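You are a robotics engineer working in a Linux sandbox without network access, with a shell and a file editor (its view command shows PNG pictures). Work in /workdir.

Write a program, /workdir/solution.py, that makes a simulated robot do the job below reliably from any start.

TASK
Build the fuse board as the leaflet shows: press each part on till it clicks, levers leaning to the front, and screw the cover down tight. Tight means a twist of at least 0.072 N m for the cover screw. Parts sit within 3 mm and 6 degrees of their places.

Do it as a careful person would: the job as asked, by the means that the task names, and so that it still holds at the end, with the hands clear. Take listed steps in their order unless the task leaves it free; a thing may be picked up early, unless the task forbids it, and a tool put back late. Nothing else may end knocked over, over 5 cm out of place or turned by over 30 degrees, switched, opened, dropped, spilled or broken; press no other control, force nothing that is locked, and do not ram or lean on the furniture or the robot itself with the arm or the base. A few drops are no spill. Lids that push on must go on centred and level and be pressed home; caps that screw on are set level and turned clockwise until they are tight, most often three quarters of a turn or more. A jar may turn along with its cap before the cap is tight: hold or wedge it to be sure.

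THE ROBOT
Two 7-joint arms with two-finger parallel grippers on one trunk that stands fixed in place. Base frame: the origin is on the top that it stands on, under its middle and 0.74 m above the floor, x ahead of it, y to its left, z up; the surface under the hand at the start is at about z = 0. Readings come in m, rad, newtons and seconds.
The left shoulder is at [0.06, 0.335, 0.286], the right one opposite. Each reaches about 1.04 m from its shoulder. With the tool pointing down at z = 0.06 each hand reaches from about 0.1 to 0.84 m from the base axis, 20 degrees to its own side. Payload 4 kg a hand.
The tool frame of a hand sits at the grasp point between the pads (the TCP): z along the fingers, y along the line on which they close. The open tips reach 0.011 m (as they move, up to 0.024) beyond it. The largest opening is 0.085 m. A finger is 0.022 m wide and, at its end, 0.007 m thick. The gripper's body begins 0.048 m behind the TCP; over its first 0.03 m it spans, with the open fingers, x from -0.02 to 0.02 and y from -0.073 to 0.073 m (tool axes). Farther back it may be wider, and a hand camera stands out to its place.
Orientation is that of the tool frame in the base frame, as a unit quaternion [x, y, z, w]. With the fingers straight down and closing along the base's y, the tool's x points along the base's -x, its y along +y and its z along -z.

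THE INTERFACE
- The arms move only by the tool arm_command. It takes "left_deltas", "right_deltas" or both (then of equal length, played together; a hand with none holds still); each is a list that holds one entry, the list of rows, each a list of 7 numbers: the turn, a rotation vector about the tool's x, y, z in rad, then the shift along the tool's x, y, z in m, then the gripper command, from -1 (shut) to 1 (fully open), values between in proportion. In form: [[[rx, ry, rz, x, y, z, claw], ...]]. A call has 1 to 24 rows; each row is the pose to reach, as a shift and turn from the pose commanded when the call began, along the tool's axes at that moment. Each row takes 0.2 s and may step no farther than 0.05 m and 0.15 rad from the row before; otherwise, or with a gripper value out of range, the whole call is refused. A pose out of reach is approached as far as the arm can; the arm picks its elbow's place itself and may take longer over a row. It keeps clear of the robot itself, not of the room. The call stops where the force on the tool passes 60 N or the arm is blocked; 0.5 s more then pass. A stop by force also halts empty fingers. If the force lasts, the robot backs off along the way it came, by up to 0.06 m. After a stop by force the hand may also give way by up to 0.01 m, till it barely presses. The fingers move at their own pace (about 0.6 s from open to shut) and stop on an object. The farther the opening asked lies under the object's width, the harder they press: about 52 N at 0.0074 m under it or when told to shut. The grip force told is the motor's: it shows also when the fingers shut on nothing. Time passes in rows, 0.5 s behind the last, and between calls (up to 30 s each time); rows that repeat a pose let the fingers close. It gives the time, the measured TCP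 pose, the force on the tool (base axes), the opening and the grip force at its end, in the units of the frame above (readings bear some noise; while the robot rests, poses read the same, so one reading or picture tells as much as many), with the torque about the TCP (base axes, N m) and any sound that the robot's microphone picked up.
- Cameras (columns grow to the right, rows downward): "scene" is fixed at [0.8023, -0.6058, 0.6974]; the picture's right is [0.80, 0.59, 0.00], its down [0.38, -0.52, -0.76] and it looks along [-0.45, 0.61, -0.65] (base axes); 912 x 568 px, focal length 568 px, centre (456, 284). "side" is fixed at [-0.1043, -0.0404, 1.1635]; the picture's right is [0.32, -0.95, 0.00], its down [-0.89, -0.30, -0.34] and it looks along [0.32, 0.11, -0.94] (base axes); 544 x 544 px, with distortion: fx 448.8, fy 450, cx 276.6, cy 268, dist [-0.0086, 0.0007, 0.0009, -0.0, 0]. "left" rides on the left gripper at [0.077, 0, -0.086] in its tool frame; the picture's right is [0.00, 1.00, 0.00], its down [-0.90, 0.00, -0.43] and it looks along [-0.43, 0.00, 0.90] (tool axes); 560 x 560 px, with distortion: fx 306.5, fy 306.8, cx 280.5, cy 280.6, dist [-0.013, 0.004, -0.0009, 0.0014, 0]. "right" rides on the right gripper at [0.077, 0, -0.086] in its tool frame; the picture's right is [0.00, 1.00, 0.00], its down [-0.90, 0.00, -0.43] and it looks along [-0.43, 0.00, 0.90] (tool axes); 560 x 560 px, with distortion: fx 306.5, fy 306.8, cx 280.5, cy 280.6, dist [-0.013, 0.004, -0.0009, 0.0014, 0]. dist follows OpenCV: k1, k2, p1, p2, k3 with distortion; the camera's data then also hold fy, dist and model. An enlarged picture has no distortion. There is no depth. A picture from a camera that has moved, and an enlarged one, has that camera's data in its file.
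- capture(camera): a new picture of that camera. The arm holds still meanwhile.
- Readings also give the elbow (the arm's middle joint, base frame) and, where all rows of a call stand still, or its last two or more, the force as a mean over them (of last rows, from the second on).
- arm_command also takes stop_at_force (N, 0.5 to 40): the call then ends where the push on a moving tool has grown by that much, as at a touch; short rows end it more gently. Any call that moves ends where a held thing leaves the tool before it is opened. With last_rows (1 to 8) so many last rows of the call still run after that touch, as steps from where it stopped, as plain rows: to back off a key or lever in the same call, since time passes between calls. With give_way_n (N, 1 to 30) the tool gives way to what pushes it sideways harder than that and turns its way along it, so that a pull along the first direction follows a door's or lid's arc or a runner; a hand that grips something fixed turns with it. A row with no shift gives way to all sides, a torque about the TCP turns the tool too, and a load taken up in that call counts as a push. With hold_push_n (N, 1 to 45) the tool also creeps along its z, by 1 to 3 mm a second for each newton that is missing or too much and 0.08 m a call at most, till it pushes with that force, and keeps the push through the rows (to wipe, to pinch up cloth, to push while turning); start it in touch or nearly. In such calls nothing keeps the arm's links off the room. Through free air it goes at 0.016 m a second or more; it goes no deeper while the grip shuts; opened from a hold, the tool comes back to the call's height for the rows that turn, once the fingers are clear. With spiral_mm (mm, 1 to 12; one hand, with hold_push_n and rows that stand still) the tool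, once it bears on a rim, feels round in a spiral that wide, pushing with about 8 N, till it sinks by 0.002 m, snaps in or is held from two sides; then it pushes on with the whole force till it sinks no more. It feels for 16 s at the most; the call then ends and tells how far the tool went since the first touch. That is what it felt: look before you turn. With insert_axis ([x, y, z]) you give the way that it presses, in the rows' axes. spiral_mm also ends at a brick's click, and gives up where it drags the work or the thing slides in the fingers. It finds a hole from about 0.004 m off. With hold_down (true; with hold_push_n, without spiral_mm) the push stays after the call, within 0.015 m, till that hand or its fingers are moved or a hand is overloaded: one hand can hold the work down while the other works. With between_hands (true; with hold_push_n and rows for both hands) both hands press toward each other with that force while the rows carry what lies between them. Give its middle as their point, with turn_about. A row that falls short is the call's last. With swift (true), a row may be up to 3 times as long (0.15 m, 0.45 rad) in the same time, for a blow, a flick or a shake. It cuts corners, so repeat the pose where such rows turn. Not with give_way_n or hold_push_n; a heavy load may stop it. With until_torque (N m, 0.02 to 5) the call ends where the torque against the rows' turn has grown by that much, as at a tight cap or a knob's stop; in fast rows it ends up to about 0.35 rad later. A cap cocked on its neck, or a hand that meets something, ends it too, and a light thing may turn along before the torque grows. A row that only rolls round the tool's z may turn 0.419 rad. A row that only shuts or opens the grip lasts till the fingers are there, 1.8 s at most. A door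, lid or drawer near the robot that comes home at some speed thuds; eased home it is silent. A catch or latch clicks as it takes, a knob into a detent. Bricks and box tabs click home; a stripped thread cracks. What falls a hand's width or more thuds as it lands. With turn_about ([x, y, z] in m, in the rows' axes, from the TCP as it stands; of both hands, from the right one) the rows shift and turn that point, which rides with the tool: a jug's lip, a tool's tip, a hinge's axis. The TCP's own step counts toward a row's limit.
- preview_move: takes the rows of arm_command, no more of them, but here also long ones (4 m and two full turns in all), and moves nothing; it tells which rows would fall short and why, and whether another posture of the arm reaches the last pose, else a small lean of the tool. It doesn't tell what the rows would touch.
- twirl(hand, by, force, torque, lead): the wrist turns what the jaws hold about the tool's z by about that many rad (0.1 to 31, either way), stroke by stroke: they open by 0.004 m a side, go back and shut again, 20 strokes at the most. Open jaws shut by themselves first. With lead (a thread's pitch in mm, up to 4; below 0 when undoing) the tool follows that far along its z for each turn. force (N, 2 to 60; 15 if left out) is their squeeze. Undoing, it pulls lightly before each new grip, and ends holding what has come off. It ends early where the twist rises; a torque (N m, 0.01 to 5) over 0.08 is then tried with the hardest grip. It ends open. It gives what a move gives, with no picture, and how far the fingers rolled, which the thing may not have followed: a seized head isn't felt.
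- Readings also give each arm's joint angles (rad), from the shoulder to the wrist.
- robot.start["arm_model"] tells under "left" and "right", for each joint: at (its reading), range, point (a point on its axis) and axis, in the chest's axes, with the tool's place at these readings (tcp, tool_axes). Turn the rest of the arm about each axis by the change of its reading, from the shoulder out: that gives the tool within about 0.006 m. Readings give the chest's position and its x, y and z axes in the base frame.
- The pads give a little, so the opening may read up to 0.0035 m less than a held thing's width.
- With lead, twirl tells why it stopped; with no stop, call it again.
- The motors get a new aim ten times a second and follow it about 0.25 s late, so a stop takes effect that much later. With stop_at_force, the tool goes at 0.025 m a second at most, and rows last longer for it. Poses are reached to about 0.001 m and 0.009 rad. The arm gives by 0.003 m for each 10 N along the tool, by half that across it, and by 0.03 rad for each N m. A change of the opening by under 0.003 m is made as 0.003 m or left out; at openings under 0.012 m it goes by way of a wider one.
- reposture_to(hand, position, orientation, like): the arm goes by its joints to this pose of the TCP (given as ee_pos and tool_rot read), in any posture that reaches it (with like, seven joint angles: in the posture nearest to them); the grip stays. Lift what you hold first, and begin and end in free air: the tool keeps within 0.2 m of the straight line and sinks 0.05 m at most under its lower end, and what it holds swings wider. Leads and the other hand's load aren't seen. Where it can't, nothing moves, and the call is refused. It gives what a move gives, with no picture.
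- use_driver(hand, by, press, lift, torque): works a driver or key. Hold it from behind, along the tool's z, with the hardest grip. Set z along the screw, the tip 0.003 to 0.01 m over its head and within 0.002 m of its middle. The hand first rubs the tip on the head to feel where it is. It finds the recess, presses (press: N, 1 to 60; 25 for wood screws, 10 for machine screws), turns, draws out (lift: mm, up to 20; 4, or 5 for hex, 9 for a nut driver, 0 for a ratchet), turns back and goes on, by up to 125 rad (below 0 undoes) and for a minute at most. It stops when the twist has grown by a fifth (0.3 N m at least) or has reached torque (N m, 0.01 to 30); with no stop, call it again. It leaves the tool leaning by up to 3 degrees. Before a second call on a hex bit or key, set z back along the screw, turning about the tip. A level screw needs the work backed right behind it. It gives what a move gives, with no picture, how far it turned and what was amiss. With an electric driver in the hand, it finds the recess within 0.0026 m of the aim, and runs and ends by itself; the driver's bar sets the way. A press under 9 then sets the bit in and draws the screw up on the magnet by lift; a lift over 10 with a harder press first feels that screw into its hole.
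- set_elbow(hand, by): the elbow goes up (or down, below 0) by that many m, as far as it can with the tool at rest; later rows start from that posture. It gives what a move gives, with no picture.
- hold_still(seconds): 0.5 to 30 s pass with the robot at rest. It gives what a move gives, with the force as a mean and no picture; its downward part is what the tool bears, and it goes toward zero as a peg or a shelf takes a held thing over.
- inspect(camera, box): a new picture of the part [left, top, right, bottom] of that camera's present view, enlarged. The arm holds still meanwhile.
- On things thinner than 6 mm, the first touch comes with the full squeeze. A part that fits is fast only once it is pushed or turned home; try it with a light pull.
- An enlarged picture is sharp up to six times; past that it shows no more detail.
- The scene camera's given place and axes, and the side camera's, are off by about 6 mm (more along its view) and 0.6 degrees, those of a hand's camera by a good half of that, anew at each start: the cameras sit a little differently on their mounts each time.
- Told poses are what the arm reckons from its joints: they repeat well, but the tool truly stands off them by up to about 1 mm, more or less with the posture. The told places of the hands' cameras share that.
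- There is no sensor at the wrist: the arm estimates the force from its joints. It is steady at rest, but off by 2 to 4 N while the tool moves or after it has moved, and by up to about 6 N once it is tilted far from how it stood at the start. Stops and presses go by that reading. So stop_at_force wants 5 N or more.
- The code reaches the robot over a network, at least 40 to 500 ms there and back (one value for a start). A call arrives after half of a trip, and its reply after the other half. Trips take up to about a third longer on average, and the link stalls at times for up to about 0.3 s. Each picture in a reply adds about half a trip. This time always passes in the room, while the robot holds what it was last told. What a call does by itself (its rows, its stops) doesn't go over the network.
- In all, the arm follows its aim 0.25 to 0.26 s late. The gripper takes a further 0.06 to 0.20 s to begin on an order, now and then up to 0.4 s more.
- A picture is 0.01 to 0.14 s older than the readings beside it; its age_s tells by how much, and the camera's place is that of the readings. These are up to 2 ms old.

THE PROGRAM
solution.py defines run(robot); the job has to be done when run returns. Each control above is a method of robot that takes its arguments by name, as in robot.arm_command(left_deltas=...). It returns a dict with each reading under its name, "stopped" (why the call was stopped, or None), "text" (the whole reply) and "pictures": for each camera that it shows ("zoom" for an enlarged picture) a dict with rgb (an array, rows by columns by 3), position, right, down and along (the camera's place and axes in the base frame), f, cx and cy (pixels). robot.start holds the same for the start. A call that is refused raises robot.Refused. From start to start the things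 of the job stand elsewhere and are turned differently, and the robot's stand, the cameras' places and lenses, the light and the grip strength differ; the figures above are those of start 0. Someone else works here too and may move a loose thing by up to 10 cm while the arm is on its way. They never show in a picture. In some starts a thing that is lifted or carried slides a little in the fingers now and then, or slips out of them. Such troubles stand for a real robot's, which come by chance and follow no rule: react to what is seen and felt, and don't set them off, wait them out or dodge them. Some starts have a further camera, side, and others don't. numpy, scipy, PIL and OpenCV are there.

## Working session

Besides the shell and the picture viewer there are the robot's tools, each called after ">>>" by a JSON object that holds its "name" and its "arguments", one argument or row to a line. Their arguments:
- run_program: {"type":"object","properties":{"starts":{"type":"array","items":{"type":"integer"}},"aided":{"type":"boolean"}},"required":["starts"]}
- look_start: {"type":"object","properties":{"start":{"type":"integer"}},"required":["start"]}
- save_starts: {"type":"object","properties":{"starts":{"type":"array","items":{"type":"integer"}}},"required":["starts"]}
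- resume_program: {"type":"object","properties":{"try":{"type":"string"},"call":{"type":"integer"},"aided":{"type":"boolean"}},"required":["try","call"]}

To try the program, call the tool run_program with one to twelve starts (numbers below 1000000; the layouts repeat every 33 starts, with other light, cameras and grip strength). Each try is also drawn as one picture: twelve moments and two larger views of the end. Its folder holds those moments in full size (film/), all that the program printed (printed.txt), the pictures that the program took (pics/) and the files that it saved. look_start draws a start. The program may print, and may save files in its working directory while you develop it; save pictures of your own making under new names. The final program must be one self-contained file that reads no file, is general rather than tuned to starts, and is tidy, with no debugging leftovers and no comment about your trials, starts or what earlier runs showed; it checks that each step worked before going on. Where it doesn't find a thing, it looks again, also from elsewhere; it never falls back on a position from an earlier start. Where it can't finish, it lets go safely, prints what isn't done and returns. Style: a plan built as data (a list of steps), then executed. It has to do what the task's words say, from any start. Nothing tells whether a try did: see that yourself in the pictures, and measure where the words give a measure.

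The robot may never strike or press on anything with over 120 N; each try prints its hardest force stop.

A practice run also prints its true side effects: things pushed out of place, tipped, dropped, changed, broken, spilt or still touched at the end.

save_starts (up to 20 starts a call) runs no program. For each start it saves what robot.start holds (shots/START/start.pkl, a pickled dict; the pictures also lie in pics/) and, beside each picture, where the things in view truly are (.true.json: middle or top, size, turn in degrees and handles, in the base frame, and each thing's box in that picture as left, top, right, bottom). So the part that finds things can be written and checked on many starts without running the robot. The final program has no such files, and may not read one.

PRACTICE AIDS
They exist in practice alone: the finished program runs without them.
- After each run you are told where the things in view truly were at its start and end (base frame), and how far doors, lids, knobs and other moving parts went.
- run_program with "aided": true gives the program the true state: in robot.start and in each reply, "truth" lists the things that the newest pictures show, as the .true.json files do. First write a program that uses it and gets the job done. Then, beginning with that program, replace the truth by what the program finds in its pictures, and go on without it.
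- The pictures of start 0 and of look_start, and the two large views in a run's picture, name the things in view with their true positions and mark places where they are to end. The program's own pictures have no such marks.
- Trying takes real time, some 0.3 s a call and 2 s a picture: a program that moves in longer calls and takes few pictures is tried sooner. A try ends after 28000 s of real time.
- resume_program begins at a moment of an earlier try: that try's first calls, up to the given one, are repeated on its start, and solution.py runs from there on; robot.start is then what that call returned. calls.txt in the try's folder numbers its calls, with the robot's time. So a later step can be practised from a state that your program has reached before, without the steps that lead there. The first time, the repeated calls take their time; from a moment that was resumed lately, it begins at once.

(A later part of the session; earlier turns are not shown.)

```bash
cd /workdir; cat src/f_arm.py src/g_planner.py
```

```text
# ---------------------------------------------------------------- one arm of the robot

ROW_SHIFT, ROW_TURN = 0.042, 0.13
CALL_SHIFT, CALL_TURN = 0.45, 1.5   # beyond these, the rows of one call get too inexact
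PARKED = np.array([12 * DEG, 0.25, 0, 1.0, 0, 1.3, 0])
GIVE = 0.3 * MM                     # how far the arm gives for each newton


class Snag(Exception):
    """Something went otherwise than planned; the step can be taken up again from how things now stand."""


class Stuck(Exception):
    """The job can't be finished."""


class Arm:
    def __init__(self, robot, side):
        self.robot, self.side = robot, side
        start = robot.start
        self.chain = Chain(start["arm_model"][side], pose(start["chest position"], np.array(start["chest axes"]).T))
        self.shapes = link_shapes(self.chain)
        self.outward = np.sign(self.chain.shoulder[1])
        self.parked = PARKED * self.chain.signs * np.where(np.arange(7) == 0, self.outward, 1)
        self.mount = np.zeros(6)
        self.load = self.grip = None
        self.claw, self.heard = FULL_OPENING, ""
        self.read(start)
        self.lens = start["pictures"][side]
        self.camera = inv(self.pose) @ View(self.lens, self.mount).told

    def read(self, reply):
        self.pose = pose(reply[self.side + "_ee_pos"], Rotation.from_quat(reply[self.side + "_tool_rot"]).as_matrix())
        self.q = np.array(reply[self.side + "_joint angles"])
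        self.force = np.array(reply[self.side + "_ft_force"])
        self.opening, self.squeeze = reply[self.side + "_opening"] / MM, reply[self.side + "_gripper_force"]
        self.heard += str(reply.get("heard") or "")
        if self.load:
            self.load.pose = self.pose @ inv(self.grip.pose)
        return reply

    def call(self, control, **arguments):
        try:
            return self.read(getattr(self.robot, control)(**arguments))
        except self.robot.Refused as refusal:
            raise Snag(f"{control} was refused: {refusal}") from refusal

    def hold(self, thing, grip):
        self.load, self.grip = thing, grip
        if thing:
            thing.pose = self.pose @ inv(grip.pose)

    @property
    def pads(self):
        """The tool's frame, moved to where the pads hold."""
        return self.pose @ shift(z=(fingertip(self.grip.width) - 8) * MM)

    def grips(self, grip):
        """Whether the fingers press on something that is as wide as a grip."""
        return self.squeeze > 8 and -4.5 < self.opening - grip.width < 3

    def links(self, q):
        """The arm's links as bodies, for one posture or for many."""
        frames = self.chain.links(q)
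        return list(zip(self.shapes, (np.eye(4), *(frames[..., joint, :, :] for joint in (1, 3, 5)))))

    def bodies(self):
        return [(gripper_shape(round(np.clip(self.opening, 0, FULL_OPENING))), self.pose), *self.links(self.q)]

    def play(self, poses, **options):
        """Takes the tool through poses, a row for each. Tells why it was stopped on the way, if it was."""
        stopped, poses = None, list(poses)
        while poses and not stopped:
            poses[:1] = line(self.pose, poses[0], ROW_SHIFT + 3 * MM, ROW_TURN + 0.008)
            steps = [inv(self.pose) @ T for T in poses[:24]]
            rows = [[*rotvec(step), *step[:3, 3], 2 * self.claw / FULL_OPENING - 1] for step in steps]
            rows = list(itertools.takewhile(lambda row: math.hypot(*row[:3]) < CALL_TURN and math.hypot(*row[3:6]) < CALL_SHIFT, rows))
            stopped = self.call("arm_command", **{self.side + "_deltas": [np.array(rows).tolist()]}, **options)["stopped"]
            if not stopped and np.any(np.greater(gap(self.pose, poses[len(rows) - 1]), (0.02, 0.1))):
                stopped = "it fell short"
            poses = poses[len(rows):]
        return stopped

    def run(self, poses):
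        """A move through free air, which has to arrive."""
        for rows in (poses, poses[-1:]):
            if stopped := self.play(rows):
                raise Snag(f"the {self.side} arm was stopped: {stopped}")
            if np.all(np.less(gap(self.pose, poses[-1]), (4 * MM, 0.04))):
                return
        raise Snag(f"the {self.side} arm fell short")

    def trim(self, goal):
        """Works off what the joints' friction leaves of a move, unless something is in the way."""
        resting = self.force
        for _ in range(4):
            if np.abs(self.pose - goal)[:2, 3].max() > 0.35 * MM and np.linalg.norm(self.force - resting) < 5:
                self.play([goal])

    def go(self, goal, step=0.025):
        self.run(line(self.pose, goal, step))

    def feel(self, goal, force, step=4 * MM):
        """Moves toward goal slowly. Tells whether the tool met something on the way."""
        return bool(self.play(line(self.pose, goal, step), stop_at_force=force))

    def bear(self, push, resting):
        """Shifts the aim so that the force on the tool, over what it read at rest, comes nearer to a push straight down."""
        self.play([pose((self.force - resting - push * Z) * GIVE) @ self.pose])

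    def ease(self, resting):
        """Lets a downward push go, without leaving the place."""
        for _ in range(6):
            if self.force[2] - resting[2] > 4:
                self.bear(0, resting)

    def rise(self, height):
        """Goes straight up, also from where it presses on something."""
        self.play(line(self.pose, raised(self.pose, height), 0.015))

    def set_claw(self, opening):
        self.claw = min(opening, FULL_OPENING)
        self.play([self.pose] * 2)

    def reposture(self, goal, posture):
        self.call("reposture_to", hand=self.side, position=goal[:3, 3].tolist(), like=posture.tolist(),
                  orientation=Rotation.from_matrix(goal[:3, :3]).as_quat().tolist())

    def picture(self, point=None, span=0.0):
        """A new picture of the hand's camera: whole, or enlarged to a span on each side of a point."""
        if point is None:
            return self.robot.capture(camera=self.side)["pictures"][self.side]
        whole = View(self.lens, self.mount)
        whole.told = self.pose @ self.camera
        half = np.clip(span / whole.grain(point), whole.size / 12, whole.size / 2)
        middle = np.clip(whole.project(point), half, whole.size - half)
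        return self.robot.inspect(camera=self.side, box=[round(v) for v in (*middle - half, *middle + half)])["pictures"]["zoom"]


# ---------------------------------------------------------------- planning

HOVER = 0.06                        # how far above a grip the hand arrives and leaves
STANDOFF = 0.075                    # the same, along the tool, where two hands meet
SNUG, ROOMY = 1.0 * MM, 18 * MM
DETOUR = 2.5                        # what it costs to change the grip on the way
SLACK = 7                           # mm by which the fingers open to let go in a tight place
MEETING_ROOM = np.array([[0.28, -0.2, 0.16], [0.5, 0.2, 0.36]])


@dataclass
class Berth:
    """Where a thing is to go."""
    poses: list                     # any of these will do
    way: np.ndarray                 # the offsets from it by which the thing comes, from the top down
    lean: float                     # how far the tool may lean there
    let_go: bool = True

    def path(self, tool):
        return through([pose(offset) @ tool for offset in (*self.way, np.zeros(3))])


@dataclass
class Meeting:
    pose: np.ndarray                # of the thing, in the air
    grip: Grip                      # of the hand that takes it


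def through(corners, step=0.012):
    return np.concatenate([corners[:1], *(line(A, B, step) for A, B in itertools.pairwise(corners))])


def from_above(tool):
    """Whether the fingers point down enough, and shut level enough, to work on the bench."""
    return tool[2, 2] < -0.4 and abs(tool[2, 1]) < 0.15


def descent(tool):
    return through([raised(tool, HOVER), tool])


def advance(tool):
    return through([tool @ shift(z=-STANDOFF), tool])


def sweep(chain, knots):
    """The tool's poses, half a row apart, as the joints go evenly from knot to knot and pause at each."""
    poses, shares = [], np.linspace(0, 1, 60)
    for a, b in itertools.pairwise(knots):
        dense = chain.tool(a + shares[:, None] * (b - a))
        shifts = np.linalg.norm(np.diff(dense[:, :3, 3], axis=0), axis=1) / ROW_SHIFT
        turns = np.linalg.norm(np.diff(dense[:, :3, :3], axis=0), axis=(1, 2)) / math.sqrt(2) / ROW_TURN
        progress = np.cumsum([0, *np.maximum(shifts, turns) + 1e-9])
        even = np.interp(np.linspace(0, progress[-1], 2 * math.ceil(progress[-1]) + 1)[1:], progress, shares)
        poses += list(chain.tool(a + np.append(even, [1, 1])[:, None] * (b - a)))
    return np.array(poses)


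def straight(corners):
    """The same along straight lines."""
    poses = []
    for A, B in itertools.pairwise(corners):
        count = 2 * len(line(A, B, ROW_SHIFT, ROW_TURN))
        poses += [between(A, B, min(1, (i + 1) / count)) for i in range(count + 2)]
    return np.array(poses)


class Planner:
    """Knows what stands where, and finds grips, places and routes that touch nothing."""

    def __init__(self, arms, box, things, fixtures):
        self.arms, self.box, self.things, self.fixtures = arms, box, things, fixtures
        self.floor = 0.0            # the hands stay above it
        self.bench = None           # the sides of an area that is known to be bench
        self.random = np.random.default_rng(0)

    def other(self, arm):
        return self.arms[1 - self.arms.index(arm)]

    def bodies(self, *without):
        return self.fixtures + [(thing.bulk or thing.shape, thing.pose) for thing in self.things
                                if thing.pose is not None and thing not in without and not (thing.nest and thing.nest[0] in without)]

    def room(self, shape, poses, bodies, limit):
        return np.minimum(shape.clearance(poses, bodies, limit), shape.lowest(poses) - self.floor)

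    @staticmethod
    def links_clear(arm, postures, bodies, room):
        """Whether the links keep clear of the bodies, and the hand and wrist of their own arm."""
        foot, (upper, frames), fore, wrist = arm.links(postures)
        gaps = [shape.clearance(at, bodies, room) for shape, at in ((upper, frames), fore, wrist)] + [wrist[0].lowest(wrist[1])]
        for shape, at in (wrist, (gripper_shape(60), arm.chain.tool(postures))):
            gaps += [shape.clearance(at, [foot], room), shape.clearance(np.linalg.inv(frames) @ at, [(upper, np.eye(4))], room)]
        return np.min(gaps) >= room

    def stance(self, arm, path, bodies):
        """Postures in which the arm can go along a short path, or None."""
        postures, costs = (values[0] for values in arm.chain.postures(path[:1]))
        for k in np.argsort(costs)[:5]:
            if np.isfinite(costs[k]) and (along := arm.chain.follow(arm.chain.settle(postures[k], path[0]), path)) is not None:
                if self.links_clear(arm, along[[0, -1]], bodies, 20 * MM):
                    return along
        return None

    def reaches(self, arm, path, *without, busy=()):
        """Whether an arm can go along a short path, with the other one parked or where it is busy."""
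        other = self.other(arm)
        return self.stance(arm, path, self.bodies(*without) + (busy or other.links(other.parked))) is not None

    @staticmethod
    def ranked(arm, tools, costs):
        """The reachable ones of many tool poses as (cost, index), the easiest first."""
        costs = costs + arm.chain.postures(tools)[1].min(1) + 2.5 * (1 + tools[:, 2, 2]) if len(tools) else np.zeros(0)
        return [(costs[k], k) for k in np.argsort(costs) if np.isfinite(costs[k])]

    # ------------------------------------------------------------ taking and setting down

    def fits(self, arm, thing, at, grip):
        """What it costs for want of room to take or leave a thing at a pose; infinite where it can't be done."""
        tool, bodies = at @ grip.pose, self.bodies(thing)
        wide, shut, path = gripper_shape(grip.ready), gripper_shape(grip.width), descent(tool)
        if min(shut.lowest(tool), wide.clearance(path, [(thing.shape, at)], 2 * SNUG).min()) < SNUG:
            return math.inf
        room = min(wide.clearance(path, bodies, ROOMY).min(), shut.clearance(tool[None], bodies, ROOMY).min())
        return 0.6 * (1 - room / ROOMY) ** 2 if room > 2.5 * SNUG and self.reaches(arm, path, thing) else math.inf

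    def holds(self, thing, at, choices):
        """Those of the (arm, grip, cost) that can take a thing at a pose, about the best first."""
        queue = []
        for arm in self.arms:
            own = [(grip, cost) for who, grip, cost in choices if who is arm and from_above(at @ grip.pose)]
            tools = at @ np.array([grip.pose for grip, _ in own]).reshape(-1, 4, 4)
            queue += [(cost, id(arm), k, False, arm, own[k][0]) for cost, k in self.ranked(arm, tools, [cost for _, cost in own])]
        while queue:
            queue.sort()
            cost, *order, checked, arm, grip = queue.pop(0)
            if checked:
                yield arm, grip, cost
            elif np.isfinite(extra := self.fits(arm, thing, at, grip)):
                queue.append((cost + extra, *order, True, arm, grip))

    def docking(self, arm, thing, grip, berth):
        """The cost of bringing a thing in a grip to its berth, and the pose it then has; None where it can't be done."""
        targets = np.array([T for T in berth.poses if (T @ grip.pose)[2, 2] < -math.cos(berth.lean)]).reshape(-1, 4, 4)
        bodies = self.bodies(thing)
        for cost, k in self.ranked(arm, targets @ grip.pose, 0.0):
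            tool = targets[k] @ grip.pose
            path = berth.path(tool)
            if self.room(gripper_shape(grip.width), path, bodies, SNUG).min() < SNUG:
                continue
            if berth.let_go and self.room(gripper_shape(grip.width + SLACK), descent(tool), bodies, SNUG).min() < SNUG:
                continue
            if self.reaches(arm, path, thing):
                return cost + 5 * (1 + tool[2, 2]), targets[k]
        return None

    def finishers(self, thing, berth):
        """All (arm, grip, cost) with which a thing can go to its berth."""
        return [(arm, grip, grip.cost + found[0]) for arm in self.arms for grip in thing.grips
                if (found := self.docking(arm, thing, grip, berth))]

    def spots(self, thing, rest):
        """Free poses on the bench, as an array."""
        near = self.bodies(thing) + [arm.links(arm.q)[0] for arm in self.arms]
        places = grid(*(np.arange(low, high, 0.035) for low, high in BENCH.T), [0])
        places = places[(places[:, :2] @ self.bench[:, :2].T + self.bench[:, 2]).max(1) < 0]
        places = places[np.min([shape.distance(apply(inv(T), places + 0.01 * Z)) for shape, T in near], axis=0) > 0.04]
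        poses = np.array([pose(place) @ spun @ rest for place in places for spun in ROUND[::2]]).reshape(-1, 4, 4)
        corners = grid(*zip(thing.shape.low, thing.shape.high)) @ poses[:, :2, :3].transpose(0, 2, 1) + poses[:, None, :2, 3]
        return poses[(corners @ self.bench[:, :2].T + self.bench[:, 2]).max((1, 2)) < 0]

    def stopover(self, arm, thing, grip, takers, away_from=None):
        """A free pose on the bench at which an arm can leave a thing for one of the takers; or None."""
        poses, costs, bodies = [], [], self.bodies(thing)
        for rest in thing.rests:
            able = sorted((t for t in takers if from_above(rest @ t[1].pose)), key=lambda t: t[2] + 2.5 * (rest @ t[1].pose)[2, 2])
            if able and from_above(rest @ grip.pose):
                poses += list(spots := self.spots(thing, rest))
                costs += list(np.min([who.chain.postures(spots @ theirs.pose)[1].min(1) + cost for taker in self.arms
                                      for who, theirs, cost in [t for t in able if t[0] is taker][:2]], axis=0))
        poses = np.array(poses).reshape(-1, 4, 4)
        costs = np.add(costs, 1.5 * np.linalg.norm(poses[:, :2, 3] - thing.pose[:2, 3], axis=1))
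        if away_from is not None:
            costs[np.linalg.norm(poses[:, :3, 3] - away_from, axis=1) < thing.shape.radius + 0.17] = math.inf
        free = (poses[k] for _, k in self.ranked(arm, poses @ grip.pose, costs) if thing.shape.clearance(poses[k:k + 1], bodies, 0.025)[0] >= 0.025)
        return next((at for at in itertools.islice(free, 150)
                     if self.fits(arm, thing, at, grip) < 0.1 and next(self.holds(thing, at, takers), None)), None)

    def clearings(self, arm):
        """Poses of the tool, just above the bench, with room all round for what it holds; first the place that it came from."""
        thing, hand, bodies = arm.load, gripper_shape(FULL_OPENING), self.bodies(arm.load)
        tips = gripper_shape(arm.grip.width)
        places = self.spots(thing, UPRIGHT)
        if thing.seen:
            origin = apply(thing.seen.pose, thing.shape.middle) * (1, 1, 0)
            if np.linalg.norm(thing.middle[:2] - origin[:2]) < 0.03:
                yield raised(arm.pose, 3 * MM - tips.lowest(arm.pose))
            places = np.concatenate([places, pose(origin) @ np.array([turn(Z * yaw_of(thing.seen.pose)) @ spun for spun in ROUND[::6]])])
        tools = raised(places @ turn(X * math.pi), tips.high[2] + 3 * MM)
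        ranks = self.ranked(arm, tools, 3 * np.linalg.norm(tools[:, :2, 3] - arm.pose[:2, 3], axis=1))
        for margin, (_, k) in itertools.product((0.04, 0.008), ranks):
            load = tools[k] @ inv(arm.grip.pose)
            load = raised(load, -thing.shape.lowest(load))
            if min(2 * hand.clearance(tools[k:k + 1], bodies, margin)[0], thing.shape.clearance(load[None], bodies, margin)[0]) >= margin:
                if self.reaches(arm, descent(tools[k]), thing):
                    yield tools[k]

    def turners(self, thing, finishers):
        """All (arm, grip, cost) with which a thing can be set down the way up in which one of the finishers can take it."""
        rests = [rest for rest in thing.rests if any(from_above(rest @ grip.pose) for _, grip, _ in finishers)]
        return [(arm, grip, grip.cost) for arm in self.arms for grip in thing.grips if any(from_above(rest @ grip.pose) for rest in rests)]

    @staticmethod
    def compatible(one, two, room):
        """Whether each of two hands can come to its grip on a thing, and leave it, while the other one holds."""
        return all(gripper_shape(moving.ready).clearance(advance(moving.pose), [(gripper_shape(still.width), still.pose)], room).min() >= room
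                   for moving, still in ((one, two), (two, one)))

    def meeting(self, giver, thing, grip, takers):
        """How the other arm can take a thing over in the air in one of the takers' grips; or None."""
        taker, hand = self.other(giver), gripper_shape(grip.ready)
        options = [(theirs, cost) for who, theirs, cost in sorted(takers, key=lambda t: t[2])
                   if who is taker and self.compatible(grip, theirs, 4 * SNUG)][:4]
        if not options:
            return None
        count, bodies = 1500, self.bodies(thing)
        poses = np.tile(np.eye(4), (count, 1, 1))
        poses[:, :3, :3], poses[:, :3, 3] = Rotation.random(count, self.random).as_matrix(), self.random.uniform(*MEETING_ROOM, (count, 3))
        poses = poses @ pose(-thing.shape.middle)
        poses = poses[(poses @ grip.pose)[:, 2, 2] < -0.1]
        costs = giver.chain.postures(poses @ grip.pose)[1].min(1) + 2.5 * (poses @ grip.pose)[:, 2, 2] + 3 * poses[:, 2, 3]
        costs += self.box.shape.beyond(apply(inv(self.box.pose), poses[:, :3, 3] * (1, 1, 0))) < 0.04
        ranks = sorted((cost, k, i) for i, (theirs, own) in enumerate(options)
                       for cost, k in self.ranked(taker, poses @ theirs.pose, costs + own))
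        for _, k, i in ranks[:60]:
            theirs = options[i][0]
            leaving, coming = advance(poses[k] @ grip.pose)[::-1], advance(poses[k] @ theirs.pose)
            if min(self.room(shape, at, bodies, 0.04).min() for shape, at in
                   ((hand, leaving), (gripper_shape(theirs.ready), coming), (thing.shape, poses[k:k + 1]))) < 0.04:
                continue
            if (along := self.stance(giver, leaving, bodies + [(gripper_shape(theirs.width), coming[-1])])) is not None:
                if self.stance(taker, coming, bodies + giver.links(along[0]) + [(hand, leaving[0])]) is not None:
                    return Meeting(poses[k], theirs)
        return None

    def first_holds(self, thing, finishers):
        """Arms and grips to take a thing with, the best first: those that can finish, or pass it on to one that can."""
        direct = list(itertools.islice(self.holds(thing, thing.pose, finishers), 4))
        every = self.holds(thing, thing.pose, [(arm, grip, grip.cost + DETOUR) for arm in self.arms for grip in thing.grips])
        hopeless = []
        for arm, grip, cost in itertools.islice(every, 10):
            while direct and direct[0][2] < cost + DETOUR / 2:
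                yield direct.pop(0)[:2]
            if self.meeting(arm, thing, grip, finishers) or self.stopover(arm, thing, grip, finishers) is not None:
                yield arm, grip
            else:
                hopeless.append((arm, grip))
        yield from [hold[:2] for hold in direct] + hopeless

    def blocker(self, thing):
        """A loose part that keeps the hands from a thing, or None."""
        everyway = [(arm, grip, grip.cost) for arm in self.arms for grip in thing.grips]
        near = [other for other in self.things if other.loose and other.part and other is not thing and other.pose is not None]
        for other in sorted(near, key=lambda other: np.linalg.norm(other.middle - thing.middle) - other.shape.radius)[:4]:
            without = Planner(self.arms, self.box, [kept for kept in self.things if kept is not other], self.fixtures)
            if next(without.holds(thing, thing.pose, everyway), None):
                return other
        return None

    # ------------------------------------------------------------ routes

    def route(self, arm, goal, then=()):
        """Rows that take the tool to goal in a posture from which it can go on along then; or None."""
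        chain, hand = arm.chain, gripper_shape(round(max(arm.opening, arm.claw)))
        moving = [(hand, np.eye(4))] + ([(arm.load.shape, inv(arm.grip.pose))] if arm.load else [])
        bodies = self.bodies(arm.load) + self.other(arm).bodies()
        postures, costs = (values[0] for values in chain.postures(goal[None]))
        order = [k for k in np.argsort(costs + 0.04 * ((postures - arm.q) ** 2).sum(1))[:3] if np.isfinite(costs[k])]
        ends = [chain.settle(postures[k], goal) for k in order]

        def above(T, level):
            """The pose, if any, straight above T at which all that moves is as high as level."""
            short = level - min(shape.lowest(T @ at) for shape, at in moving)
            return [raised(T, short)] if short > 0.01 else []

        def lifted(q, level, aside=(0, 0)):
            for T in above(chain.tool(q), level):
                along = chain.follow(q, line(chain.tool(q), shift(*aside) @ T, 0.04))
                yield q - 0.3 * np.eye(7)[1] * chain.signs if along is None else along[-1]

        def candidates():
            for level in (0.0, 0.13, 0.2, 0.3, 0.44):
                yield straight([arm.pose, *above(arm.pose, level), *above(goal, level), goal])
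                for end in ends:
                    yield sweep(chain, [arm.q, *lifted(arm.q, level), *lifted(end, level), end])
            for end in ends * 20:
                first, last = (lifted(q, self.random.uniform(0.1, 0.35), self.random.normal(0, 0.06, 2)) for q in (arm.q, end))
                detour = [(arm.q + end + arm.parked) / 3 + self.random.normal(0, 0.4, 7)][:self.random.integers(2)]
                yield sweep(chain, [arm.q, *first, *detour, *last, end])

        def crowding(path):
            """A cost for passing close to things; infinite where it is too close."""
            away = np.minimum(*(np.linalg.norm(path[:, :3, 3] - T[:3, 3], axis=1) + 0.05 * np.linalg.norm(path[:, :3, :3] - T[:3, :3], axis=(1, 2))
                                for T in (arm.pose, goal)))
            rooms = np.min([self.room(shape, path @ at, bodies, ROOMY) for shape, at in moving], axis=0)
            wanted = min(rooms[[0, -1]].min(), 4 * MM) - 2 * MM + 0.2 * away
            return math.inf if np.any(rooms < np.minimum(wanted / 2, 6 * MM)) else 3 * (np.minimum(wanted, ROOMY) - rooms).max().clip(0) / ROOMY

        best, least = None, math.inf
        for tried, path in enumerate(candidates()):
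            if least < costs.min() + 0.5 + 0.05 * tried:
                break
            cost = 0.003 * len(path) + crowding(path)
            if cost < least and (along := chain.follow(arm.q, np.array([*path, *then]))) is not None:
                if (cost := cost + chain.strain(along[len(path) - 1])) < least and self.links_clear(arm, along[1::2], bodies, 8 * MM):
                    best, least = path[1::2], cost
        return best
```

```bash
cd /workdir; cat src/h_pilot.py src/i_scout.py
```

```text
# ---------------------------------------------------------------- moving about

ALL_ROUND = np.arange(12) * 30 * DEG
WATCH_DISTANCE = 0.28


def sight_lines(tilt, count):
    """Directions all round that are tilt degrees off the vertical."""
    return spin(Z, np.arange(count) * 2 * math.pi / count) @ spin(Y, tilt * DEG) @ -Z


def eye_pose(eye, target, heading):
    """The tool pose from which the hand's camera, on the side of heading, sees target well clear of the fingers."""
    ahead = unit(np.subtract(target, eye))
    side = unit(np.cross(ahead, (math.cos(heading), math.sin(heading), 0)))
    return pose(eye, np.column_stack([np.cross(side, ahead), side, ahead])) @ turn(Y * 8 * DEG) @ pose(-CAMERA)


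class Pilot:
    """Takes the arms along planned routes, one at a time."""

    def __init__(self, planner):
        self.planner = planner
        self.trails = {arm: [] for arm in planner.arms}

    def drive(self, arm, goal, then=()):
        """Tells whether there was a route."""
        if (rows := self.planner.route(arm, goal, then)) is None:
            return False
        if len(rows) > 6:
            self.trails[arm] = [*rows[-2::-1], arm.pose]
        arm.run(rows)
        return True

    def retrace(self, arm):
        """Backs out of a tight place by the way that the arm came."""
        trail, self.trails[arm] = self.trails[arm], []
        if trail and gap(arm.pose, trail[0])[0] < 0.05:
            arm.run([*line(arm.pose, trail[0], 0.02), *trail])

    def park(self, arm):
        """Takes an arm up and aside, and straightens out its joints if they have wound up."""
        goal = arm.chain.tool(arm.parked)
        if gap(arm.pose, goal)[0] > 0.02 and not self.drive(arm, goal):
            self.retrace(arm)
            if not self.drive(arm, goal):
                arm.rise(max(0.42 - arm.pose[2, 3], 0))
        if np.abs(arm.q - arm.parked).max() > 0.7 and arm.pose[2, 3] > 0.38:
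            arm.reposture(goal, arm.parked)

    def travel(self, arm, goal, then=(), alone=True):
        """Brings the tool to goal, the other arm out of the way first. Tells whether there was a route."""
        if alone:
            self.park(self.planner.other(arm))
        if self.drive(arm, goal, then):
            return True
        self.park(arm)
        return self.drive(arm, goal, then)

    def aim(self, arms, target, distance, sights, headings=ALL_ROUND, busy=()):
        """Brings one of the arms' cameras to see target along the best of the (direction, cost). Gives that arm, or None."""
        planner, bodies = self.planner, self.planner.bodies() + list(busy)
        tools = np.array([eye_pose(target - distance * sight, target, heading) for sight, _ in sights for heading in headings])
        roomy = planner.room(gripper_shape(FULL_OPENING), tools, bodies, 0.03) >= 0.03
        tools, costs = tools[roomy], np.repeat([cost for _, cost in sights], len(headings))[roomy]
        ranks = sorted((cost, i, k) for i, arm in enumerate(arms) for cost, k in planner.ranked(arm, tools, costs))
        reachable = ((arms[i], tools[k]) for _, i, k in ranks[:150] if planner.reaches(arms[i], tools[k:k + 1], busy=busy))
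        return next((arm for arm, tool in itertools.islice(reachable, 3) if self.travel(arm, tool, alone=not busy)), None)

    def overlook(self, arms, target, distance, headings=ALL_ROUND):
        """The same, from above."""
        sights = [(-Z, 0.0)] + [(sight, tilt / 40) for tilt in (20, 40) for sight in sight_lines(tilt, 8)]
        return self.aim(arms, target, distance, sights, headings)

    def watch(self, worker, at, marks):
        """Brings the idle arm's camera to see points on the worker's load at a pose, from where the worker's own can't judge them."""
        tool, target = at @ worker.grip.pose, marks.mean(0)
        along = worker.chain.follow(worker.q, line(worker.pose, tool, 0.02))
        down = [(gripper_shape(worker.grip.width + SLACK), tool), *worker.links(worker.q if along is None else along[-1])]
        own, bodies = unit(target - apply(tool, CAMERA)), self.planner.bodies(worker.load) + down
        sights = [(sight, 5 * (1 - in_sight(target - WATCH_DISTANCE * sight, marks, bodies).mean())
                   + 2 * (sight @ tool[:3, 0]) ** 2 + 2 * (sight @ own) ** 2) for tilt in (35, 50, 65) for sight in sight_lines(tilt, 16)]
        helper = self.planner.other(worker)
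        helper.claw = FULL_OPENING
        return self.aim([helper], target, WATCH_DISTANCE, sights, busy=[*worker.bodies(), *down, (worker.load.shape, at)])


# ---------------------------------------------------------------- looking

SURVEY_FLOOR = 0.41                 # till the bench is known, the hands stay above this
WIDE_VIEWS = [                      # arm, camera's place, what it looks at, heading in degrees
    (1, (0.38, -0.13, 0.55), (0.2, -0.13, 0), 20), (1, (0.47, -0.22, 0.55), (0.5, -0.22, 0), 10),
    (1, (0.42, -0.43, 0.55), (0.3, -0.38, 0), -15), (0, (0.4, 0.52, 0.55), (0.22, 0.54, 0), 25),
    (0, (0.46, 0.42, 0.55), (0.48, 0.42, 0), 10), (0, (0.4, 0.13, 0.55), (0.24, 0.13, 0), -25),
    (0, (0.55, 0.08, 0.57), (0.78, 0, 0), -20)]
FOUND = 0.33                        # the grade from which a sighting counts
TRUST = 0.06                        # by how much a new idea of a thing's pose has to beat the old one
RAW_SPREAD = np.array([8 * MM, 8 * MM, 8 * MM, 0.02, 0.02, 0.04])       # the errors of a view before calibration
VIEW_SPREAD = np.array([1.5 * MM, 1.5 * MM, MM, 0.004, 0.004, 0.006])   # and after it
GRIP_SPREAD = np.array([3 * MM, 0.8 * MM, 3 * MM, 0.012, 0.1, 0.012])
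PLACE_SPREAD = np.array([2 * MM, 1.5 * MM, 2 * MM, 0.015, 0.03, 0.015])


class Scout:
    """Keeps the poses of the things up to date from the hands' pictures."""

    def __init__(self, planner, pilot):
        self.planner, self.pilot, self.box = planner, pilot, planner.box

    def look(self, arm, at=None, span=0.0):
        """A view from an arm's camera; enlarged to span around a point, if one is given."""
        robot = [body for each in self.planner.arms for body in each.bodies()] + [(shape, np.eye(4)) for shape in mast_shapes()]
        return View(arm.picture(at, span), arm.mount, robot)

    def vacant(self, thing, at, *without):
        """Whether a thing at a pose would be clear of all else that is known."""
        others = [(shape.envelope, T) for shape, T in self.planner.bodies(thing, *without)]
        return thing.shape.clearance(at[None], others, SNUG)[0] > -3.5 * MM

    def note(self, thing, seen):
        thing.pose, thing.seen = seen.pose, seen
        for other in self.planner.things:
            if other.nest and other.nest[0] is thing:
                other.pose = seen.pose @ other.nest[1]

    def find(self, things, areas, views, fallen=True):
        """Searches areas (view, middle, span) for things and gives each its best sighting that is vacant. Tells those found."""
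        sightings, bodies = [], self.planner.bodies(*things)
        for view, middle, span in areas:
            plans = cache(partial(Plan, view, middle=middle, span=span, bodies=bodies))
            for thing in things:
                for template in thing.templates[:None if fallen else len(thing.rests)]:
                    known = [(thing.pose, TRUST)] if thing.pose is not None and thing.template_at(thing.pose) is template else []
                    for guess, trust in known + [(guess, 0) for guess in plans(template.cell).search(template, 3)]:
                        if self.vacant(thing, guess, *things) and not any(
                                other is thing and np.all(np.less(gap(guess, seen.pose), (2 * template.cell, 0.12))) for _, seen, other in sightings):
                            seen = examine(template, guess, views, bodies, 2 * template.cell)
                            sightings.append((seen.grade + trust, seen, thing))
        missing = list(things)
        for _, seen, thing in sorted(sightings, key=lambda entry: -entry[0]):
            if thing in missing and seen.grade > FOUND and self.vacant(thing, seen.pose, *missing):
                self.note(thing, seen)
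                missing.remove(thing)
        return [thing for thing in things if thing not in missing]

    def refine(self, thing, views):
        """Fits a thing that has been found more closely, and checks which way round it is."""
        bodies, middle = self.planner.bodies(thing), pose(thing.shape.middle)
        seen = examine(thing.seen.template, thing.pose, views, bodies, 3 * MM)
        if template := thing.template_at(turned := seen.pose @ middle @ HALF_TURN @ inv(middle)):
            if (other := examine(template, turned, views, bodies, 3 * MM)).grade > seen.grade + TRUST:
                seen = other
        if seen.grade > FOUND:
            self.note(thing, seen)
        return seen

    def sight(self, thing, view, spread, reaches):
        """A fixed thing as one view shows it, with all the errors of that view."""
        return fit(thing.shape, thing.pose, [view], thing.pose, spread, reaches, self.planner.bodies(thing))

    def calibrate(self, views):
        """Finds how the cameras truly sit on the hands, from (arm, view) of the box."""
        for reaches in ((10 * MM, 6 * MM, 3 * MM, 2 * MM), (3 * MM, 2 * MM, MM)):
            fits = [(arm, view, self.sight(self.box, view, RAW_SPREAD, reaches)) for arm, view in views
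                    if view.shows(apply(self.box.pose, self.box.shape.vertices)).mean() > 0.6]
            sightings = [(arm.side, view.told, inv(view.pose) @ seen.pose, seen.doubt) for arm, view, seen in fits if seen.support > 0.45]
            self.box.pose = calibrate(self.box.pose, sightings, {arm.side: arm.mount for arm in self.planner.arms})

    def fence(self):
        """Keeps the hands from the board behind the things and the wall at their side, and notes where the bench surely is."""
        points = np.vstack([apply(T, shape.vertices) for shape, T in self.planner.bodies()[len(self.planner.fixtures):]] + [np.zeros(3)])
        self.planner.bench = ConvexHull(points[:, :2]).equations
        local = apply(inv(self.box.pose), points[:-1]) / MM
        back, left = max(local[:, 1].max(), 400), local[:, 0].min() - 150
        self.planner.fixtures += [(Shape([solid]), self.box.pose) for solid in (
            block("", both(1500), (back, back + 200), (0, SURVEY_FLOOR / MM)), block("", (left - 300, left), both(1500), (0, 1500)))]
        self.planner.floor = 0.0

    def survey(self):
        """Finds all things from above and calibrates the cameras on the box."""
        planner, arms, areas, views = self.planner, self.planner.arms, [], []
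        for arm in arms:
            arm.claw = FULL_OPENING
            arm.rise(max(SURVEY_FLOOR + 0.04 - arm.pose[2, 3], 0))
        planner.floor = SURVEY_FLOOR

        def take(arm, target):
            views.append((arm, view := self.look(arm)))
            areas.append((view, np.array(target), 0.32))

        for index, eye, target, heading in WIDE_VIEWS:
            if self.pilot.travel(arms[index], eye_pose(eye, target, heading * DEG)):
                take(arms[index], target)
        for view, middle, span in areas:
            last = self.box.seen
            if self.find([self.box], [(view, middle, span)], [view]) and last and last.grade * last.shown > self.box.seen.grade * self.box.seen.shown:
                self.box.pose, self.box.seen = last.pose, last
        if self.box.pose is None:
            raise Stuck("the box can't be found")
        self.calibrate(views)
        leaflet, *others = sorted((thing for thing in planner.things if thing is not self.box and thing.rests), key=lambda thing: -thing.shape.radius)
        behind = apply(self.box.pose, (0, 0.32, 0.1))
        if arm := self.pilot.overlook(arms, behind, 0.52):
            take(arm, behind)
        if not self.find([leaflet], [(view, behind, 0.18) for _, view in views[-4:]], [view for _, view in views]):
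            self.search(leaflet, behind)
        for group in (others[:1], others[1:]):
            self.find(group, areas, [view for _, view in views], fallen=False)
        self.fence()
        for arm in arms:
            bearing = math.atan2(*(self.box.middle - arm.chain.shoulder)[1::-1])
            for angle in (-85, 85, 0):
                if self.pilot.overlook([arm], self.box.middle, 0.25, bearing + (angle + np.array([0, -15, 15])) * DEG):
                    views.append((arm, self.look(arm)))
        self.calibrate(views)
        for thing in others:
            if thing.pose is None:
                self.search(thing)
            else:
                self.refine(thing, [view for _, view in views])

    def search(self, thing, start=None):
        """Looks for a thing from many places, first near to start or to where it was last."""
        if start is None:
            start = np.median([each.middle for each in ([thing] if thing.pose is not None else self.planner.things) if each.pose is not None], axis=0)
        thing.pose = thing.nest = None
        places, bench = grid(*(np.arange(low, high, 0.2) for low, high in BENCH.T), [0.02]), self.planner.bench
        if bench is not None:
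            places = places[(places[:, :2] @ bench[:, :2].T + bench[:, 2]).max(1) < 0.12]
        for place in [start * (1, 1, 0) + 0.02 * Z, *places[np.argsort(np.linalg.norm(places - start, axis=1))]]:
            if arm := self.pilot.overlook([arm for arm in self.planner.arms if not arm.load], place, 0.28 + 1.2 * thing.shape.radius):
                view = self.look(arm)
                self.review(view, thing)
                if self.find([thing], [(view, place, 0.22)], [view]):
                    self.refine(thing, [view])
                    return
        raise Stuck(f"the {thing.name} can't be found")

    def review(self, view, *without):
        """Checks the loose things that a view shows, and follows those that have been moved."""
        for thing in self.planner.things:
            if thing.loose and thing.pose is not None and thing.seen and thing not in without and view.shows(thing.middle[None])[0]:
                here = examine(thing.seen.template, thing.pose, [view], self.planner.bodies(thing), 3 * MM)
                if here.shown > 0.7 and here.grade < 0.7 * FOUND:
                    before = thing.seen
                    if self.find([thing], [(view, thing.middle, 0.13)], [view]) and thing.seen.grade < 1.5 * FOUND:
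                        self.note(thing, before)

    def respot(self, arm, thing):
        """Looks at a thing on the bench anew. Tells whether it is in the picture."""
        view = self.look(arm)
        self.review(view, thing)
        if not thing.nest:
            return bool(self.find([thing], [(view, thing.middle, 0.12)], [view])) and self.refine(thing, [view]).shown > 0.4
        self.refine(thing.nest[0], [view])
        seen = fit(thing.shape, thing.pose, [self.look(arm, thing.middle, 0.04)], thing.pose, VIEW_SPREAD * (1, 1, 0, 0, 0, 0),
                   (2 * MM, MM, MM / 2), self.planner.bodies(thing))
        thing.pose = seen.pose
        return seen.support > 0.35

    def sense_load(self, arm, view):
        """Finds how a held thing sits between the pads. Tells how well the view bears that out."""
        thing, size = arm.load, min(1, arm.load.shape.radius / 0.04)
        settle = partial(best_fit, thing.shape, thing.pose, [view], arm.pads, GRIP_SPREAD, bodies=self.planner.bodies(thing))
        seen = settle(steps(x=(-5, 0, 5), z=(-5, 0, 5)) * size)
        if seen.support < 0.66:
            seen = settle(steps(x=np.arange(-14, 15, 7) * size, z=np.arange(-14, 15, 7) * size, pitch=np.arange(-24, 25, 12)))
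        arm.hold(thing, replace(arm.grip, pose=inv(seen.pose) @ arm.pose))
        return seen.support

    def anchor(self, view, thing):
        """Shifts a view so that a fixed thing shows where it is known to be. Gives the shift; None if too little of it shows."""
        seen = self.sight(thing, view, VIEW_SPREAD, (4 * MM, 2 * MM, MM, MM / 2))
        if seen.support < 0.4 or np.linalg.det(seen.doubt) > np.prod(VIEW_SPREAD ** 2) / 500:
            return None
        view.told = (error := thing.pose @ inv(seen.pose)) @ view.told
        return error

    def gauge(self, thing, views, anchor, holder=None):
        """Fits a thing, held or in place, as views show it against a fixed one. The first view is the holder's, if there is one."""
        errors = [self.anchor(view, anchor) for view in views]
        own = errors[0] if holder and errors[0] is not None else np.eye(4)
        frame = own @ holder.pads if holder else thing.pose @ pose(thing.shape.middle)
        seen = best_fit(thing.shape, own @ thing.pose, [view for view, error in zip(views, errors) if error is not None], frame,
                        PLACE_SPREAD, [*steps(x=(0, -3, 3)), *steps(z=(-3, 3))], self.planner.bodies(thing))
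        if own is errors[0]:
            holder.hold(thing, replace(holder.grip, pose=inv(seen.pose) @ own @ holder.pose))
        return seen
```

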